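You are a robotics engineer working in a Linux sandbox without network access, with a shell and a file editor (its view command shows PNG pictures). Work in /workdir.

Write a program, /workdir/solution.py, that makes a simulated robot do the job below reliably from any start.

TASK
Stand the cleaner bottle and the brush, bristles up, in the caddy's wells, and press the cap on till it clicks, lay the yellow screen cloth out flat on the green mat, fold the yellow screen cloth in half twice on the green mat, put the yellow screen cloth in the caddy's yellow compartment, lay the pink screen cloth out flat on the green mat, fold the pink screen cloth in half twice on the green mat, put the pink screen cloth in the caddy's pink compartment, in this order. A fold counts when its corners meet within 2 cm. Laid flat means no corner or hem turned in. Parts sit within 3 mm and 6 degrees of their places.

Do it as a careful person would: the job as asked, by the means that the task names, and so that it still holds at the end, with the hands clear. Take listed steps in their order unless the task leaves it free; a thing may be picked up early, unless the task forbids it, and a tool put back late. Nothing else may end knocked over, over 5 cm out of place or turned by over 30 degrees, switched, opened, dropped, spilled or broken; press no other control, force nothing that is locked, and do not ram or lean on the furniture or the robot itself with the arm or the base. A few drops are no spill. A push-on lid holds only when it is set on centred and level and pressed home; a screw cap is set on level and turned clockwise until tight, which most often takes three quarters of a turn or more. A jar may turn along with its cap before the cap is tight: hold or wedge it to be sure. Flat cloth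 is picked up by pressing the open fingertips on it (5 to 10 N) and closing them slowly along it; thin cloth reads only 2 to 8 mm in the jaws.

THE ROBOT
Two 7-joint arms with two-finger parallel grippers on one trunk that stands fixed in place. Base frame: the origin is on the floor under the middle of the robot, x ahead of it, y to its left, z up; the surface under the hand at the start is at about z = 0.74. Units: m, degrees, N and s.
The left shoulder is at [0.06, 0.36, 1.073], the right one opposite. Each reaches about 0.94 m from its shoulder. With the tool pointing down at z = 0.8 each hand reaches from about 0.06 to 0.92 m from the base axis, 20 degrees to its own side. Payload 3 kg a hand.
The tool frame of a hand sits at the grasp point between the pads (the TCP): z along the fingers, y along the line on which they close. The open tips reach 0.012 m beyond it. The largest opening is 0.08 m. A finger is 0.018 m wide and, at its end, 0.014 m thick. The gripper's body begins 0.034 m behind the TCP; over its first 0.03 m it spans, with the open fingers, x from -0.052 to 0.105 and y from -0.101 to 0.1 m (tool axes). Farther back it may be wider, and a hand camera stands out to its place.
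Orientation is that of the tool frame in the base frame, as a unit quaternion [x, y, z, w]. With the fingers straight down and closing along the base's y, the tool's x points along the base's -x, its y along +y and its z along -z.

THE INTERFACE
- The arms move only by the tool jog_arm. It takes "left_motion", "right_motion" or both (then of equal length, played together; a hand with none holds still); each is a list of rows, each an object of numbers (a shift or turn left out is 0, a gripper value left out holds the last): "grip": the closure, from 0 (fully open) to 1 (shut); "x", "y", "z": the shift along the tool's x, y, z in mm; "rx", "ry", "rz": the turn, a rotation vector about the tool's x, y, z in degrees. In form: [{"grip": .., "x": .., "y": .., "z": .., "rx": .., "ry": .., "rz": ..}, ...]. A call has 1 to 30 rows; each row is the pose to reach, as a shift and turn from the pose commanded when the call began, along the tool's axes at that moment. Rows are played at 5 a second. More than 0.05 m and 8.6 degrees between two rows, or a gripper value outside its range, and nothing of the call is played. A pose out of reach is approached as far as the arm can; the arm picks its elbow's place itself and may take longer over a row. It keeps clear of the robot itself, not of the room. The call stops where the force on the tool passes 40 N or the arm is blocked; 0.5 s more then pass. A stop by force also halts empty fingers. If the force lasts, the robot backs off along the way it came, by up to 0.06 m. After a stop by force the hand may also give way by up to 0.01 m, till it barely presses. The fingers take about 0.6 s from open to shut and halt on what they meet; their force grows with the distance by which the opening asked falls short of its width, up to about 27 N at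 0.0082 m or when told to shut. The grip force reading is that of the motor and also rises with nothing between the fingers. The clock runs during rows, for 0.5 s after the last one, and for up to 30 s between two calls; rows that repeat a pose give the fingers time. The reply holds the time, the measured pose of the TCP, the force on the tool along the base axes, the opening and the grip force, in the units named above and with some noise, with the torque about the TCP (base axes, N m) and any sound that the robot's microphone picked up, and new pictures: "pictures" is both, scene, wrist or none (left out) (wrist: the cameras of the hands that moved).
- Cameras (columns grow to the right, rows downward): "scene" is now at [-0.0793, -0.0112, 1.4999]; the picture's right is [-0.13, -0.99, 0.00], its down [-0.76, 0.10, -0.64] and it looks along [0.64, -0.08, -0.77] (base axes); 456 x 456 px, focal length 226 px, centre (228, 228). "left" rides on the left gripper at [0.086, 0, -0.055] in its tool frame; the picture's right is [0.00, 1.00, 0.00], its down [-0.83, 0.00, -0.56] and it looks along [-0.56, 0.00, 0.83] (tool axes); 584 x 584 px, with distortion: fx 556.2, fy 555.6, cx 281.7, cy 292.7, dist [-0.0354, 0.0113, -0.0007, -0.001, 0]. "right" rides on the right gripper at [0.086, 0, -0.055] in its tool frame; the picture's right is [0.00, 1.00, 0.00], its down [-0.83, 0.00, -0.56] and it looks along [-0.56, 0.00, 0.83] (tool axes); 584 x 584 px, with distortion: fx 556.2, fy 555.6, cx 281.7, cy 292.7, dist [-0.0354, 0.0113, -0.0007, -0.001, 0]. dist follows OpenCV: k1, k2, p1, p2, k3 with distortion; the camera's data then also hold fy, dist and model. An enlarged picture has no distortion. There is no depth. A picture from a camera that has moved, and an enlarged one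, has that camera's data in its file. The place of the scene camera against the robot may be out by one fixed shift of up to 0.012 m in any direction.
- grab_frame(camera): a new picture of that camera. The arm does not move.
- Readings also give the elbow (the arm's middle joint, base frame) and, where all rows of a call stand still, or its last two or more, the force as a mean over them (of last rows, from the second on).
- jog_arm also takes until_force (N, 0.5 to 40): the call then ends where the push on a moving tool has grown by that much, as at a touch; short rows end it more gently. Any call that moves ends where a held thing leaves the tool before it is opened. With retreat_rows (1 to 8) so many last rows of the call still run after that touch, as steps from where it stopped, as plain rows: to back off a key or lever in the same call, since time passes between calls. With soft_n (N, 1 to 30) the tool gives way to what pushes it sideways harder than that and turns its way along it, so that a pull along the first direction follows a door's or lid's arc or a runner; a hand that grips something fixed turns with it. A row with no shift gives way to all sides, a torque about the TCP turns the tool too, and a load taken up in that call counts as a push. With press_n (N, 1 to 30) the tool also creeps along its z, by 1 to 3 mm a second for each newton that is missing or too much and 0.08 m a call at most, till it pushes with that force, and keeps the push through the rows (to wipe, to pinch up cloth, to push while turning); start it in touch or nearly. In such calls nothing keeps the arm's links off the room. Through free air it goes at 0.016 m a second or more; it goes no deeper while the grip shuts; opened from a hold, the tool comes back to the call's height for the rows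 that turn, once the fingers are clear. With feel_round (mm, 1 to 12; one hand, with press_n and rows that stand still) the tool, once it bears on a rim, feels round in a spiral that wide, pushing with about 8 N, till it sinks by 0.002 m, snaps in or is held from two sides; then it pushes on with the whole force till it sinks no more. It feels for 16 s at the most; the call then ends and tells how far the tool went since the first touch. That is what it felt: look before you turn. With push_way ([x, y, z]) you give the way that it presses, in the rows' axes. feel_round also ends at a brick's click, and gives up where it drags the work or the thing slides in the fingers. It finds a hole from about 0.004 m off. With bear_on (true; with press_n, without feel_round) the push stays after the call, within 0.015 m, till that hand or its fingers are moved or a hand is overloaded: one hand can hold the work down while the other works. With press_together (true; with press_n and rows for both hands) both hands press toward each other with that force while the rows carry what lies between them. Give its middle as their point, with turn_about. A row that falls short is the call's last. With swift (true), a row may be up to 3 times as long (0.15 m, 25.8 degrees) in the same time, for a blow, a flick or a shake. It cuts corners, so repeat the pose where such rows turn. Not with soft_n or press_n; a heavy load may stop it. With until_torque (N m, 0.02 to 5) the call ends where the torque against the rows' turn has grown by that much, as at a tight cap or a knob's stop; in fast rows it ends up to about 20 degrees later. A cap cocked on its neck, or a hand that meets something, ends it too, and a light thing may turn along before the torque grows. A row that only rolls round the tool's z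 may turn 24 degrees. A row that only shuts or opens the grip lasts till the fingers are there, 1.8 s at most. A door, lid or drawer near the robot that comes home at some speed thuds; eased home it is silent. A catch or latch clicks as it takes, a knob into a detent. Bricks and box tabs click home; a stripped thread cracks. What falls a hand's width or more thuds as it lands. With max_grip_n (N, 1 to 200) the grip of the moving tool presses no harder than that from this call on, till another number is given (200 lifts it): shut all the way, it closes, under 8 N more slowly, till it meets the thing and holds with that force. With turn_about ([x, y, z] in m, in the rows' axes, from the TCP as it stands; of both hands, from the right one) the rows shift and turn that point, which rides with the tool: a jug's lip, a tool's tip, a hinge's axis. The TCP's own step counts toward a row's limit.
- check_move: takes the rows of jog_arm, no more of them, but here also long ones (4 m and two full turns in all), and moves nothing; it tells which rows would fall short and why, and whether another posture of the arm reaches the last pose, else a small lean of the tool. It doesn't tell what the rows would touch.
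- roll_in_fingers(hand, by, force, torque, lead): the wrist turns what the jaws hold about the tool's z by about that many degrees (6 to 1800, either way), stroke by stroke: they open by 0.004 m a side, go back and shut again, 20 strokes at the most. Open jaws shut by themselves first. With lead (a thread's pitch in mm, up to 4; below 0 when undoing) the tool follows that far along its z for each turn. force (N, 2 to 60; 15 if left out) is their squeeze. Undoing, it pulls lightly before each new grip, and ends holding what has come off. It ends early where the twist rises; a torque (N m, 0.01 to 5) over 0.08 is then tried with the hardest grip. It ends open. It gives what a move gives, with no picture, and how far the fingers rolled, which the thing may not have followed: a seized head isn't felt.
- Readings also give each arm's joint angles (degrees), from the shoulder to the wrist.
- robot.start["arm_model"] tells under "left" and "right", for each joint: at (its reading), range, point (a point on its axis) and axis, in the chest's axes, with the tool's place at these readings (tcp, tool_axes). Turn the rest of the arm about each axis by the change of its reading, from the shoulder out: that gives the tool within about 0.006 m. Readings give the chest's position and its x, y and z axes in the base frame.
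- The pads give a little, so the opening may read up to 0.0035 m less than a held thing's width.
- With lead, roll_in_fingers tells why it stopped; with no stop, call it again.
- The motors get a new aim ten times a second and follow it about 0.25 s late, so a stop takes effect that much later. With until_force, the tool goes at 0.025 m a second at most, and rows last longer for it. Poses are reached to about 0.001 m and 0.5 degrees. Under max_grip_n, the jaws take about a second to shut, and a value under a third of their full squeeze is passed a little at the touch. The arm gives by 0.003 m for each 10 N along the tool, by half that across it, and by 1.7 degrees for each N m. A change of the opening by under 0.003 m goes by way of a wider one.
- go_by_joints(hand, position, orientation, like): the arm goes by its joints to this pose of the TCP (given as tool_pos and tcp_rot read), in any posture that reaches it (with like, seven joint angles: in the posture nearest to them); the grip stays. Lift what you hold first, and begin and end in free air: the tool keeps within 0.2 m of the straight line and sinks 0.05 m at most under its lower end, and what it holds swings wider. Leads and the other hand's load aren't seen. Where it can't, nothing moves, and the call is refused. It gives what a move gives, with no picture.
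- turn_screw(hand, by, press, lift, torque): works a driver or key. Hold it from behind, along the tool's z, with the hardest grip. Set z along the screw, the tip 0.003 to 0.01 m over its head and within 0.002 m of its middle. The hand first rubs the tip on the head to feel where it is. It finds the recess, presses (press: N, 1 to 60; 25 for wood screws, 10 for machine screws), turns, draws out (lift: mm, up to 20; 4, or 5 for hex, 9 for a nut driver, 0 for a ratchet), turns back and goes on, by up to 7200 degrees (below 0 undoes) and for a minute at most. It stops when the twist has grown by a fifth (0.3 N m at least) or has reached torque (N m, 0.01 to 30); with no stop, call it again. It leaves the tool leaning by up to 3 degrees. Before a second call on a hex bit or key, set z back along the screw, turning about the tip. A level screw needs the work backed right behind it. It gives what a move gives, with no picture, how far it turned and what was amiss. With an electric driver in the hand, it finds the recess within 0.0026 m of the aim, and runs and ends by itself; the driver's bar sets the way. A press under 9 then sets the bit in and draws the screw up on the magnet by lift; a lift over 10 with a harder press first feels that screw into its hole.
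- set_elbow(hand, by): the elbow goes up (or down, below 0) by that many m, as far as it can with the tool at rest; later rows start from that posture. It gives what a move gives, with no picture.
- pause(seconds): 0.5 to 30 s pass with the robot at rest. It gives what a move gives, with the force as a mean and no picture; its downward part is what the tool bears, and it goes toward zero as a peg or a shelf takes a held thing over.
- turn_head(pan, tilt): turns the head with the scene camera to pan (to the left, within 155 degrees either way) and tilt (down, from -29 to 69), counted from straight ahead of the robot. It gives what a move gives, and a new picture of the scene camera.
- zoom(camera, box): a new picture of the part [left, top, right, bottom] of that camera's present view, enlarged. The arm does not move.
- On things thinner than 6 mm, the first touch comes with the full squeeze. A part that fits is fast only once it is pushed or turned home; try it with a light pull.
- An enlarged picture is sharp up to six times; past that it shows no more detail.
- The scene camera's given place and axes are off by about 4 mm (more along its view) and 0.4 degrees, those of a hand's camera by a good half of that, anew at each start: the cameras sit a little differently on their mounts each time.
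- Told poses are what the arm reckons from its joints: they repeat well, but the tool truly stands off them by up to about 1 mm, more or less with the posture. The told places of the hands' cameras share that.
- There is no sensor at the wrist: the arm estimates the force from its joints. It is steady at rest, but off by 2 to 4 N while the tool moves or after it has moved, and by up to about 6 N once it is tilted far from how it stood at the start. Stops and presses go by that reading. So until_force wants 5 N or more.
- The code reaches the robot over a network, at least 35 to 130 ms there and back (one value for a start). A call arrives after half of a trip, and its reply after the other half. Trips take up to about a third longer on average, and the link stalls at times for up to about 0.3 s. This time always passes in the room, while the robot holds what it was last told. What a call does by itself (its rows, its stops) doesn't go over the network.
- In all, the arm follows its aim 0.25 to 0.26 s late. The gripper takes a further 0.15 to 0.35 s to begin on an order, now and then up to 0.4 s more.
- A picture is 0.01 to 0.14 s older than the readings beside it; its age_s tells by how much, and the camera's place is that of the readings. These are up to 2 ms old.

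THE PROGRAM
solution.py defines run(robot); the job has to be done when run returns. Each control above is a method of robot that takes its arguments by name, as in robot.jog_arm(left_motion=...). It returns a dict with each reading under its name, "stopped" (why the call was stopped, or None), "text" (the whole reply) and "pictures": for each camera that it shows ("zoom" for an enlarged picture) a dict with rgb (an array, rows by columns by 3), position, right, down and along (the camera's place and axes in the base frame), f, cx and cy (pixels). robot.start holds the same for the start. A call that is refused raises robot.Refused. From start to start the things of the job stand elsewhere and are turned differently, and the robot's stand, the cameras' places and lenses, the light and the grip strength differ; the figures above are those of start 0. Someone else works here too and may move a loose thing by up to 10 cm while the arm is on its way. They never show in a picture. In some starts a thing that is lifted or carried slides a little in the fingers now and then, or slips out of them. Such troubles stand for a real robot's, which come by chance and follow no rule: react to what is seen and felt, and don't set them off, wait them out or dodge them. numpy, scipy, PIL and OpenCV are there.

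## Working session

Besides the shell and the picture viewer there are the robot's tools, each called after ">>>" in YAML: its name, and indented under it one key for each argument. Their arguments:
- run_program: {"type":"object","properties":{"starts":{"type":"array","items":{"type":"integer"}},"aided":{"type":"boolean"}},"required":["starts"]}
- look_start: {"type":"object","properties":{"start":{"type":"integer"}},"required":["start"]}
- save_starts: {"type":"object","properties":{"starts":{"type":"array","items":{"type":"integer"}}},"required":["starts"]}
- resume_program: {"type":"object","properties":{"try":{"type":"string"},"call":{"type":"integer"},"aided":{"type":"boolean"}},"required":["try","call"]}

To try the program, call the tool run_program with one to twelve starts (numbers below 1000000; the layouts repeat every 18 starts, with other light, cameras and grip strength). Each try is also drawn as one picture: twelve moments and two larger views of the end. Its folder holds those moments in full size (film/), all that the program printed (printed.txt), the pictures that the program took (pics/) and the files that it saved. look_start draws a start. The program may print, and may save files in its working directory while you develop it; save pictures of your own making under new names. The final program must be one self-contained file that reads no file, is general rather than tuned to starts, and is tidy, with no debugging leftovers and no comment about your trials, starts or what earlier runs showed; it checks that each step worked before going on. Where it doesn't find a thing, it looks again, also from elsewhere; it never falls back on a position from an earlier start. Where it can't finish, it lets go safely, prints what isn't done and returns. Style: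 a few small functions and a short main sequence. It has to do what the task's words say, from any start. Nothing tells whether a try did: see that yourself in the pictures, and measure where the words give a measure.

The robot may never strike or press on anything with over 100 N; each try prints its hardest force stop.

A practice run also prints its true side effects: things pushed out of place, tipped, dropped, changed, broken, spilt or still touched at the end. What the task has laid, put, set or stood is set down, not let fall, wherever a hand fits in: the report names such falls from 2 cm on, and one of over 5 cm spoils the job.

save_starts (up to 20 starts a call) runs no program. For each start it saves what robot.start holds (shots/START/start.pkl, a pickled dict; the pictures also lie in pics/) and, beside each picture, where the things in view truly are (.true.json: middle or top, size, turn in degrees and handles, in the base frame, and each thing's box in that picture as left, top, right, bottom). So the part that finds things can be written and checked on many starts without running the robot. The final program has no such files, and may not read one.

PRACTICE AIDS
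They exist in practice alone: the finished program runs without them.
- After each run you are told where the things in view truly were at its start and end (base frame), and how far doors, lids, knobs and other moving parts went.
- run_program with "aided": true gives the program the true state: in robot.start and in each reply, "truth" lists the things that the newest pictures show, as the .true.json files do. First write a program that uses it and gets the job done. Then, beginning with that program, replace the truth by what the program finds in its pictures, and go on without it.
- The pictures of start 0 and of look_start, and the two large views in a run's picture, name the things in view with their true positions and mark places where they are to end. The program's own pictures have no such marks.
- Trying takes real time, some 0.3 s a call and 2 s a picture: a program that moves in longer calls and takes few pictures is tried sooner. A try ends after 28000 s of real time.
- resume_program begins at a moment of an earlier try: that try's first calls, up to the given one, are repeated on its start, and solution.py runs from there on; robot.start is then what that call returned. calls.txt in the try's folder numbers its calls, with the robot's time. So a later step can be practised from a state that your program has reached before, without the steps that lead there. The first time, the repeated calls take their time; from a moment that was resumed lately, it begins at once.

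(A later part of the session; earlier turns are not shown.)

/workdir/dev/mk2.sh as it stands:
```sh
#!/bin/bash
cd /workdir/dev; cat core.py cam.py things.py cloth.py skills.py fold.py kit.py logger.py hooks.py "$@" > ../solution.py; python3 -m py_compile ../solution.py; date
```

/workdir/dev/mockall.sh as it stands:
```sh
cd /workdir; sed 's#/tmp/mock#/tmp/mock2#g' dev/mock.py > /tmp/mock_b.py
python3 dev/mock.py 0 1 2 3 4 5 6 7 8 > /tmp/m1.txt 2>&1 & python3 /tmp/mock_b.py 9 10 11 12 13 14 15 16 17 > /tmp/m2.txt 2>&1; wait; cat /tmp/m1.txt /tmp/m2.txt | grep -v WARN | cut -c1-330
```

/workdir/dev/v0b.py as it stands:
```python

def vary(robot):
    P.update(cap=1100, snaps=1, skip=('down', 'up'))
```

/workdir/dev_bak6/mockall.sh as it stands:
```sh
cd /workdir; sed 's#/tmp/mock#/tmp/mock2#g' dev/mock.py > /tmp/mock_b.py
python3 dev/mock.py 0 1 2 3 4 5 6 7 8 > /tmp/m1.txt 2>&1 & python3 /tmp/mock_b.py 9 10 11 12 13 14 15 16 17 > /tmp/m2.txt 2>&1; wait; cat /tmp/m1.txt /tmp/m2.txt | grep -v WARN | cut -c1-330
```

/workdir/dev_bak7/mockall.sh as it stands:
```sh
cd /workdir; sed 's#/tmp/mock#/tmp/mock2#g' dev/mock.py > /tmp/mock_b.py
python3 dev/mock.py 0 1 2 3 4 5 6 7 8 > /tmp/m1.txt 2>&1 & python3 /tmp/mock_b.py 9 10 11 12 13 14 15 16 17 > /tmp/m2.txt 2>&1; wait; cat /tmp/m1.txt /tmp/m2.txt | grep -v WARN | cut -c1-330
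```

```bash
cd /workdir; cat dev/mock.py | cut -c1-200 | head -70; ls dev/*.py | tr '\n' ' '
```

```text
"""Kinematic stand-in used only to catch crashes before a real try."""
import sys, os, pickle, numpy as np, cv2, random
from scipy.spatial.transform import Rotation as Rot
os.makedirs('/tmp/mock', exist_ok=True); os.chdir('/tmp/mock')
S = {}; exec(compile(open('/workdir/solution.py').read(), 'solution.py', 'exec'), S)
class Refused(Exception): pass
class Robot:
    Refused = Refused
    def __init__(s, n, seed):
        s.start = pickle.load(open(f'/workdir/shots/{n}/start.pkl', 'rb')); s.rng = np.random.default_rng(seed)
        import json, glob
        s.start['truth'] = json.load(open(glob.glob(f'/workdir/shots/{n}/**/*scene.true.json', recursive=True)[0]))
        if isinstance(s.start['truth'], dict): s.start['truth'] = [v for v in s.start['truth'].values() if isinstance(v, list)][0]
        s.st = {k: v for k, v in s.start.items() if k != 'pictures'}; s.calls = 0; s.worst = {}
        s.mx, s.my = [t for t in s.start['truth'] if t['name'] == 'green mat'][0]['top'][:2]
    def pic(s, h):
        R = Rot.from_quat(s.st[h + '_tcp_rot']); p = dict(s.start['pictures'][h])
        p.update(position=np.array(s.st[h + '_tool_pos']) + R.apply([.086, 0, -.055]), right=R.apply([0, 1, 0]), down=R.apply([-.829, 0, -.559]), along=R.apply([-.559, 0, .829]))
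        late = []; im = np.zeros((584, 584, 3), np.uint8); im[:] = (60, 120, 90)
        B = S['_B'][0] if S['_B'] else None
        for nm, col, c in (('yellow', (200, 170, 50), (s.mx - .08, s.my + .3)), ('pink', (220, 110, 150), (s.mx + .15, s.my + .48))):
            q = np.array([[-1, -1], [1, -1], [1, 1], [-1, 1]]) * .1475; k = s.rng.integers(4); a = s.rng.normal() * .06
            st, arg = S['_F'].get(nm, (0, 0))
            if B and nm in B.places and (nm == 'yellow' or 'yellow' in S['_IN']): c = B.places[nm]
            if st == 0 and nm == 'pink' and 'yellow' not in S['_IN']: q = q * .4
            elif st == 0:
                if k == 1: q = np.array([q[0], q[1], q[2], q[2] * .6 + q[3] * .4])
                if k == 2: q = q * s.rng.uniform(.3, 1, (4, 2))
                if k == 3: q = q[:3]
            elif st == 1: q = q * (.5, 1); a = arg
            elif st == 2: q = q * .5; a = arg
            if nm in S['_IN']: late.append((col, q, S['in_caddy'](B.caddy, S['COMPARTMENTS'][nm]), np.radians(B.caddy[2]))); continue
            q = q @ np.array([[np.cos(a), np.sin(a)], [-np.sin(a), np.cos(a)]]) + c
            cv2.fillPoly(im, [S['project'](p, np.c_[q, np.full(len(q), .74)]).astype(np.int32)], col)
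        c = [t for t in s.start['truth'] if t['name'] == 'cleaning caddy'][0]; cad = np.array([*c['centre'][:2], c['yaw'] + 90])
        px = lambda q: S['project'](p, np.c_[S['in_caddy'](cad, q), np.full(len(q), .744)]).astype(np.int32)
        cv2.fillPoly(im, [px(S['rectangle']((0, 0), .195, .128))], (130, 130, 130))
        for n, col in (('yellow', (230, 210, 60)), ('pink', (240, 150, 190))):
            cv2.fillPoly(im, [px(S['printed_frame'](n, .005)), px(S['printed_frame'](n, -.005))], col)
        for col, q, c, a in late:
            q = q @ np.array([[np.cos(a), np.sin(a)], [-np.sin(a), np.cos(a)]]) + c
            cv2.fillPoly(im, [S['project'](p, np.c_[q, np.full(len(q), .745)]).astype(np.int32)], col)
        if not hasattr(s, 'parts'): s.parts = {k: S['in_caddy'](cad, q) for k, q in (('BOTTLE', (-.05, 0)), ('BRUSH', (.05, .06)), ('CAP', (-.145, .065)))}
        for k, col in (('CAP', (30, 50, 110)), ('BRUSH', (140, 105, 65)), ('BOTTLE', (50, 130, 210))):
            m = S['painted'](p, S[k], np.r_[s.parts[k], .744], S['UP']); im[m == 2] = col; im[m == 1] = (200, 200, 200)
        p['rgb'] = im
        return p
    def go_by_joints(s, hand, position, orientation, like):
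        import json; json.dumps([position, orientation, like])
        s.st[hand + '_tool_pos'], s.st[hand + '_tcp_rot'], s.st[hand + '_joint angles'] = position, orientation, like
        return {**s.st, 'stopped': None, 'text': '', 'pictures': {}}
    def grab_frame(s, camera):
        return {**s.st, 'pictures': {camera: s.pic(camera)}}
    def jog_arm(s, pictures=None, **kw):
        s.calls += 1; moved = []
        assert len({len(kw[k]) for k in kw if k.endswith('_motion')}) == 1
        for h in ('left', 'right'):
            rows = kw.get(h + '_motion')
            if rows is None: continue
            assert 1 <= len(rows) <= 30; moved.append(h)
            p0, R0 = np.array(s.st[h + '_tool_pos']), Rot.from_quat(s.st[h + '_tcp_rot']); lp, lr = np.zeros(3), Rot.identity()
            for r in rows:
                p, q = np.array([r.get(k, 0) for k in 'xyz']) / 1000, Rot.from_rotvec([r.get('r' + k, 0) for k in 'xyz'], degrees=True)
                assert np.isfinite(p).all() and np.linalg.norm(p - lp) <= .05 and np.degrees((lr.inv() * q).magnitude()) <= 8.6, (p - lp, np.degrees((lr.inv() * q).magnitude()))
                lp, lr = p, q
                P_, R_ = p0 + R0.apply(p), R0 * q
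                w = P_ - R_.apply([0, 0, .207]) - np.array([.06, .36 * S['SIDE'][h], 1.073]); z_ = R_.apply([0, 0, 1]); d = float(np.hypot(np.linalg.norm(w - z_ * (w @ z_)) - .088, w @ z_))
                f = sys._getframe(1); names = []
                while f: names.append(f.f_code.co_name); f = f.f_back
                fn = [n for n in names if n not in ('call', 'play', 'move', 'go', 'hover')][0]
dev/an1.py dev/an2.py dev/an3.py dev/blunt.py dev/cam.py dev/cloth.py dev/core.py dev/corners.py dev/devlib.py dev/e1.py dev/e2.py dev/e3.py dev/e4.py dev/e5.py dev/e6.py dev/e7.py dev/e8.py dev/e9.py dev/ed.py dev/f1.py dev/f2.py dev/f3.py dev/fold.py dev/folds.py dev/fstat.py dev/g1.py dev/h1.py dev/h10.py dev/h11.py dev/h12.py dev/h13.py dev/h14.py dev/h15.py dev/h16.py dev/h2.py dev/h3.py dev/h4.py dev/h5.py dev/h6.py dev/h7.py dev/h8.py dev/h9.py dev/hooks.py dev/k0.py dev/k1.py dev/k2.py dev/k3.py dev/kinks.py dev/kit.py dev/known.py dev/known_gen.py dev/lib0.py dev/logger.py dev/main.py dev/mock.py dev/n.py dev/notes.py dev/off.py dev/p1.py dev/post.py dev/prim0.py dev/rel.py dev/rep.py dev/seq.py dev/sheet.py dev/showlog.py dev/skills.py dev/snaps.py dev/tenttest.py dev/things.py dev/tl.py dev/tucks.py dev/v0.py dev/v0b.py dev/v1.py dev/var_gen.py dev/vis0.py dev/x1.py 
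```

```bash
cd /workdir; tail -n +71 dev/mock.py | cut -c1-220; cat /tmp/m1.txt | cut -c1-200 | head
```

```text
                if d > s.worst.get((fn, h), (0,))[0]: s.worst[fn, h] = (round(d, 3), P_.round(2).tolist())
                if 'grip' in r: s.st[h + '_width'] = max(.08 * (1 - r['grip']), .004 if s.rng.random() < .97 else 0)
            s.st[h + '_tool_pos'], s.st[h + '_tcp_rot'] = p0 + R0.apply(lp), (R0 * lr).as_quat()
        if hasattr(s, 'parts') and 'right' in moved:
            tcp = s.st['right_tool_pos']; g = kw['right_motion'][-1].get('grip')
            if g is not None: s.held = next((k for k, q in s.parts.items() if g > .95 and np.linalg.norm(q - tcp[:2]) < .005), None)
            if getattr(s, 'held', None): s.parts[s.held] = tcp[:2].copy(); s.st['right_width'] = S[s.held].grip_width
        if s.rng.random() < .05: s.st[moved[0] + '_joint angles'] = [0, 0, 50, 100, 0, 0, 0]
        s.st['time'] += .2 * len(rows or kw[moved[0] + '_motion']) + .6
        return {**s.st, 'truth': s.start['truth'], 'stopped': None, 'heard': 'snap' if 'feel_round' in kw else None, 'text': '', 'pictures': {h: s.pic(h) for h in moved} if pictures else {}}
S['_B'] = []; S['_F'] = {}; S['_IN'] = set()
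_init = S['Bench'].__init__
def init(self, r): _init(self, r); S['_B'][:] = [self]
S['Bench'].__init__ = init
_fold = S['fold']
def fold(bench, name, angles, *more):
    a = _fold(bench, name, angles, *more)
    if a is not None: S['_F'][name] = (1 if len(angles) > 1 else 2, np.arctan2(a[1], a[0]))
    return a
S['fold'] = fold
_lay = S['lay_in']
def lay_in(bench, name): _lay(bench, name); S['_IN'].add(name)
S['lay_in'] = lay_in
for n in map(int, sys.argv[1:]):
    S['_S'].clear(); S['_S']['n'] = 0; S['_F'].clear(); S['_IN'].clear(); S['_B'].clear()
    r = Robot(n, n); S['run'](r); print(n, 'calls', r.calls, 'time', round(r.st['time']), {k: v for k, v in r.worst.items() if v[0] > .713})
/workdir/dev/mock.py:36: RuntimeWarning: invalid value encountered in cast
  px = lambda q: S['project'](p, np.c_[S['in_caddy'](cad, q), np.full(len(q), .744)]).astype(np.int32)
Stopped: time cap. Not done: folding the yellow cloth and putting it away; folding the pink cloth and putting it away
0 calls 525 time 1101 {}
Stopped: time cap. Not done: folding the yellow cloth and putting it away; folding the pink cloth and putting it away
1 calls 501 time 1104 {('slide', 'right'): (0.717, [0.68, 0.14, 0.76])}
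Stopped: time cap. Not done: folding the yellow cloth and putting it away; folding the pink cloth and putting it away
2 calls 530 time 1102 {}
Stopped: the yellow cloth does not come to lie flat. Not done: folding the yellow cloth and putting it away; folding the pink cloth and putting it away
3 calls 437 time 967 {}
```

```bash
cd /workdir; sed -i 's/\.004 if s.rng.random() < .97/.005 if s.rng.random() < .97/' dev/mock.py; sed -i "s/^S\['lay_in'\] = lay_in/S['lay_in'] = lay_in\n_ra = S['ridge_ahead']\nS['ridge_ahead'] = lambda *a: (_ra(*a), (0.01, 0))[1]/" dev/mock.py; bash dev/mockall.sh 2>&1 | grep -v Warn | cut -c1-200
```

```text
  px = lambda q: S['project'](p, np.c_[S['in_caddy'](cad, q), np.full(len(q), .744)]).astype(np.int32)
Stopped: time cap. Not done: folding the yellow cloth and putting it away; folding the pink cloth and putting it away
0 calls 480 time 1102 {}
Stopped: time cap. Not done: folding the yellow cloth and putting it away; folding the pink cloth and putting it away
1 calls 492 time 1102 {('slide', 'right'): (0.717, [0.68, 0.14, 0.76])}
Stopped: time cap. Not done: folding the yellow cloth and putting it away; folding the pink cloth and putting it away
2 calls 485 time 1102 {('slide', 'right'): (0.715, [0.74, 0.04, 0.76])}
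Stopped: the yellow cloth does not come to lie flat. Not done: folding the yellow cloth and putting it away; folding the pink cloth and putting it away
3 calls 437 time 967 {}
Stopped: time cap. Not done: folding the yellow cloth and putting it away; folding the pink cloth and putting it away
4 calls 491 time 1102 {('spread', 'right'): (0.727, [0.76, -0.03, 1.1])}
Stopped: time cap. Not done: folding the yellow cloth and putting it away; folding the pink cloth and putting it away
5 calls 495 time 1104 {('slide', 'left'): (0.726, [0.8, 0.09, 0.76]), ('smooth_out', 'left'): (0.722, [0.8, 0.09, 0.8]), ('untwist', 'left'): (0.731, [0.8, 0.09, 1.0])}
Stopped: time cap. Not done: folding the yellow cloth and putting it away; folding the pink cloth and putting it away
6 calls 487 time 1102 {('slide', 'right'): (0.72, [0.73, 0.06, 0.76]), ('smooth_out', 'right'): (0.715, [0.73, 0.06, 0.8])}
Stopped: time cap. Not done: folding the yellow cloth and putting it away; folding the pink cloth and putting it away
7 calls 488 time 1103 {}
Stopped: time cap. Not done: folding the yellow cloth and putting it away; folding the pink cloth and putting it away
8 calls 484 time 1103 {('slide', 'right'): (0.721, [0.75, 0.03, 0.76]), ('smooth_out', 'right'): (0.716, [0.75, 0.03, 0.8]), ('untwist', 'left'): (0.715, [0.75, -0.0, 1.0])}
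Stopped: the brush is not to be seen standing. Not done: standing the brush in its well; pressing the cap on; folding the yellow cloth and putting it away; folding the pink cloth and putting it away
9 calls 28 time 55 {}
Traceback (most recent call last):
  File "/tmp/mock_b.py", line 98, in <module>
    r = Robot(n, n); S['run'](r); print(n, 'calls', r.calls, 'time', round(r.st['time']), {k: v for k, v in r.worst.items() if v[0] > .713})
                     ~~~~~~~~^^^
  File "solution.py", line 1580, in run
    step(bench, *arguments)
    ~~~~^^^^^^^^^^^^^^^^^^^
  File "solution.py", line 1564, in put_away_cloths
    put_away(bench, name)
    ~~~~~~~~^^^^^^^^^^^^^
  File "solution.py", line 1294, in put_away
    if packet and stow(bench, name, *packet):
                  ~~~~^^^^^^^^^^^^^^^^^^^^^^
  File "solution.py", line 1277, in stow
    if not take_packet(bench, name, corners, crease):
           ~~~~~~~~~~~^^^^^^^^^^^^^^^^^^^^^^^^^^^^^^
  File "solution.py", line 1252, in take_packet
    if grip_crease(bench, middle, inward):
       ~~~~~~~~~~~^^^^^^^^^^^^^^^^^^^^^^^
  File "solution.py", line 1237, in grip_crease
    snap(bench, 'right', f"w{bench.width('right') * 1000:.1f}"); now(bench, 'shut')
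                                                                 ~~~^^^^^^^^^^^^^^^
  File "solution.py", line 1552, in now
    bench.robot.grab_frame(camera='scene')
    ~~~~~~~~~~~~~~~~~~~~~~^^^^^^^^^^^^^^^^
  File "solution.py", line 1458, in call
    r = fn(**kw); self._t = r.get('time', self._t)
  File "/tmp/mock_b.py", line 53, in grab_frame
    return {**s.st, 'pictures': {camera: s.pic(camera)}}
                                         ~~~~~^^^^^^^^
  File "/tmp/mock_b.py", line 17, in pic
    R = Rot.from_quat(s.st[h + '_tcp_rot']); p = dict(s.start['pictures'][h])
                      ~~~~^^^^^^^^^^^^^^^^
KeyError: 'scene_tcp_rot'
```

```bash
cd /workdir; sed -i "s/return {\*\*s.st, 'pictures': {camera: s.pic(camera)}}/return {**s.st, 'pictures': {camera: s.pic(camera.replace('scene', 'left'))}}/" dev/mock.py; grep -o '"note": "\(act\|shape\|MISS\|LOST\|packet\)[^"]*' /tmp/mock/log.jsonl | cut -c10-90 | tail -42 | tr '\n' '|'
```

```text
shape 24 yellow 0.21 [83, 90, 97, 110, 173, 199] [147, 147, 147, 147] 2|act 24 h0.3|shape 25 yellow 0.21 [83, 90, 97, 110, 173, 199] [146, 146, 146, 147] 1|act 25 drag|shape 26 yellow 0.21 [83, 90, 97, 110, 173, 199] [146, 147, 146, 147] 1|act 26 h0.3|shape 27 yellow 0.21 [83, 90, 97, 110, 173, 199] [147, 147, 147, 147] 2|act 27 h0.3|shape 28 yellow 0.21 [83, 90, 97, 110, 173, 199] [146, 146, 146, 147] 1|act 28 h0.3|shape 29 yellow 0.21 [83, 90, 97, 110, 173, 199] [147, 147, 147, 147] 2|act 29 h0.3|shape 30 yellow 0.21 [83, 90, 97, 110, 173, 199] [146, 146, 146, 147] 1|act 30 drag|shape 31 yellow 0.21 [83, 90, 97, 110, 173, 199] [146, 147, 146, 147] 1|act 31 h0.3|shape 32 yellow 0.21 [83, 90, 97, 110, 173, 199] [147, 147, 147, 147] 2|act 32 h0.3|shape 33 yellow 0.21 [83, 90, 97, 110, 173, 199] [146, 146, 146, 147] 1|act 33 h0.3|shape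 34 yellow 0.21 [83, 90, 97, 110, 173, 199] [147, 147, 147, 147] 2|act 34 h0.3|shape 35 yellow 0.21 [83, 90, 97, 110, 173, 199] [146, 146, 146, 147] 1|act 35 drag|shape 36 yellow 0.21 [83, 90, 97, 110, 173, 199] [146, 147, 146, 147] 1|act 36 h0.3|shape 37 yellow 0.21 [83, 90, 97, 110, 173, 199] [147, 147, 147, 147] 2|act 37 h0.3|shape 38 yellow 0.21 [83, 90, 97, 110, 173, 199] [146, 146, 146, 147] 1|act 38 h0.3|shape 39 yellow 0.21 [83, 90, 97, 110, 173, 199] [147, 147, 147, 147] 2|act 39 h0.3|shape 40 yellow 0.21 [83, 90, 97, 110, 173, 199] [146, 146, 146, 147] 1|act 40 drag|shape 41 yellow 0.21 [83, 90, 97, 110, 173, 199] [146, 147, 146, 147] 1|act 41 h0.3|shape 42 yellow 0.21 [83, 90, 97, 110, 173, 199] [147, 147, 147, 147] 2|act 42 h0.3|shape 43 yellow 0.21 [83, 90, 97, 110, 173, 199] [146, 146, 146, 147] 1|act 43 h0.3|shape 44 yellow 0.21 [83, 90, 97, 110, 173, 199] [147, 147, 147, 147] 2|act 44 h0.3|
```

```bash
cd /workdir; sed -i 's/elif st == 2: q = q \* .5;/elif st == 2: q = q * .515;/' dev/mock.py; bash dev/mockall.sh 2>&1 | grep -v Warn | cut -c1-260
```

```text
  cv2.fillConvexPoly(image, cv2.convexHull(np.round(points * 16).astype(np.int32)), 1 + section[4], shift=4)
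  px = lambda q: S['project'](p, np.c_[S['in_caddy'](cad, q), np.full(len(q), .744)]).astype(np.int32)
Stopped: the pink cloth does not come to lie flat. Not done: folding the pink cloth and putting it away
0 calls 503 time 1101 {('spread', 'right'): (0.714, [0.77, -0.08, 1.1]), ('drag_out', 'left'): (0.744, [0.83, 0.22, 1.13])}
1 calls 401 time 857 {('spread', 'right'): (0.74, [0.73, 0.06, 1.1])}
Stopped: time cap. Not done: folding the pink cloth and putting it away
2 calls 495 time 1102 {('spread', 'right'): (0.716, [0.8, -0.1, 1.04])}
Stopped: the yellow cloth does not come to lie flat. Not done: folding the yellow cloth and putting it away; folding the pink cloth and putting it away
3 calls 437 time 967 {}
4 calls 351 time 754 {('spread', 'right'): (0.727, [0.76, -0.03, 1.1])}
Stopped: time cap. Not done: folding the pink cloth and putting it away
5 calls 506 time 1102 {('slide', 'left'): (0.727, [0.81, 0.09, 0.76]), ('smooth_out', 'left'): (0.722, [0.81, 0.09, 0.8])}
6 calls 382 time 821 {}
7 calls 329 time 690 {}
8 calls 306 time 649 {}
  cv2.fillConvexPoly(image, cv2.convexHull(np.round(points * 16).astype(np.int32)), 1 + section[4], shift=4)
  px = lambda q: S['project'](p, np.c_[S['in_caddy'](cad, q), np.full(len(q), .744)]).astype(np.int32)
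  return np.array([(p[2:] + p[:2] * cross(q[2:] - p[2:], q[:2]) / cross(p[:2], q[:2])) / 1000
  bench.robot.note('shape', _S['n'], name, t and t['lies_open'], D, (side_lengths(Q) * 1000).round().astype(int).tolist(), round(misfit(ring, Q) * 1000))
Stopped: the brush is not to be seen standing. Not done: standing the brush in its well; pressing the cap on; folding the yellow cloth and putting it away; folding the pink cloth and putting it away
9 calls 28 time 55 {}
Stopped: time cap. Not done: folding the pink cloth and putting it away
10 calls 509 time 1102 {('spread', 'right'): (0.736, [0.7, 0.09, 1.1])}
11 calls 277 time 569 {}
Traceback (most recent call last):
  File "/tmp/mock_b.py", line 98, in <module>
    r = Robot(n, n); S['run'](r); print(n, 'calls', r.calls, 'time', round(r.st['time']), {k: v for k, v in r.worst.items() if v[0] > .713})
                     ~~~~~~~~^^^
  File "solution.py", line 1580, in run
    step(bench, *arguments)
    ~~~~^^^^^^^^^^^^^^^^^^^
  File "solution.py", line 1564, in put_away_cloths
    put_away(bench, name)
    ~~~~~~~~^^^^^^^^^^^^^
  File "solution.py", line 1292, in put_away
    half = fold_in_half(bench, name, lay_flat(bench, name))
                                     ~~~~~~~~^^^^^^^^^^^^^
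  File "solution.py", line 1020, in lay_flat
    ring = on_the_mat(bench, name)
  File "solution.py", line 966, in on_the_mat
    ring = bench.find_cloth(name)
  File "solution.py", line 744, in find_cloth
    seen(self, name, ring)
    ~~~~^^^^^^^^^^^^^^^^^^
  File "solution.py", line 1493, in seen
    bench.robot.note('shape', _S['n'], name, t and t['lies_open'], D, (side_lengths(Q) * 1000).round().astype(int).tolist(), round(misfit(ring, Q) * 1000))
                                                                                                                             ~~~~~^^^^^^^^^^^^^^^^^^^^^^^^
OverflowError: cannot convert float infinity to integer
```

```bash
cd /workdir; sed -i 's|cross(q\[2:\] - p\[2:\], q\[:2\]) / cross(p\[:2\], q\[:2\])) / 1000|cross(q[2:] - p[2:], q[:2]) / (cross(p[:2], q[:2]) + 1e-6)) / 1000|' dev/cloth.py; grep -n "1e-6)) / 1000" dev/cloth.py; dev/mk2.sh main.py v0b.py; python3 dev/mock.py 12 2>&1 | tail -1
```

```text
160:    return np.array([(p[2:] + p[:2] * cross(q[2:] - p[2:], q[:2]) / (cross(p[:2], q[:2]) + 1e-6)) / 1000
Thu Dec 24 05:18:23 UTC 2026
12 calls 512 time 1103 {('spread', 'right'): (0.734, [0.74, 0.02, 1.1])}
```

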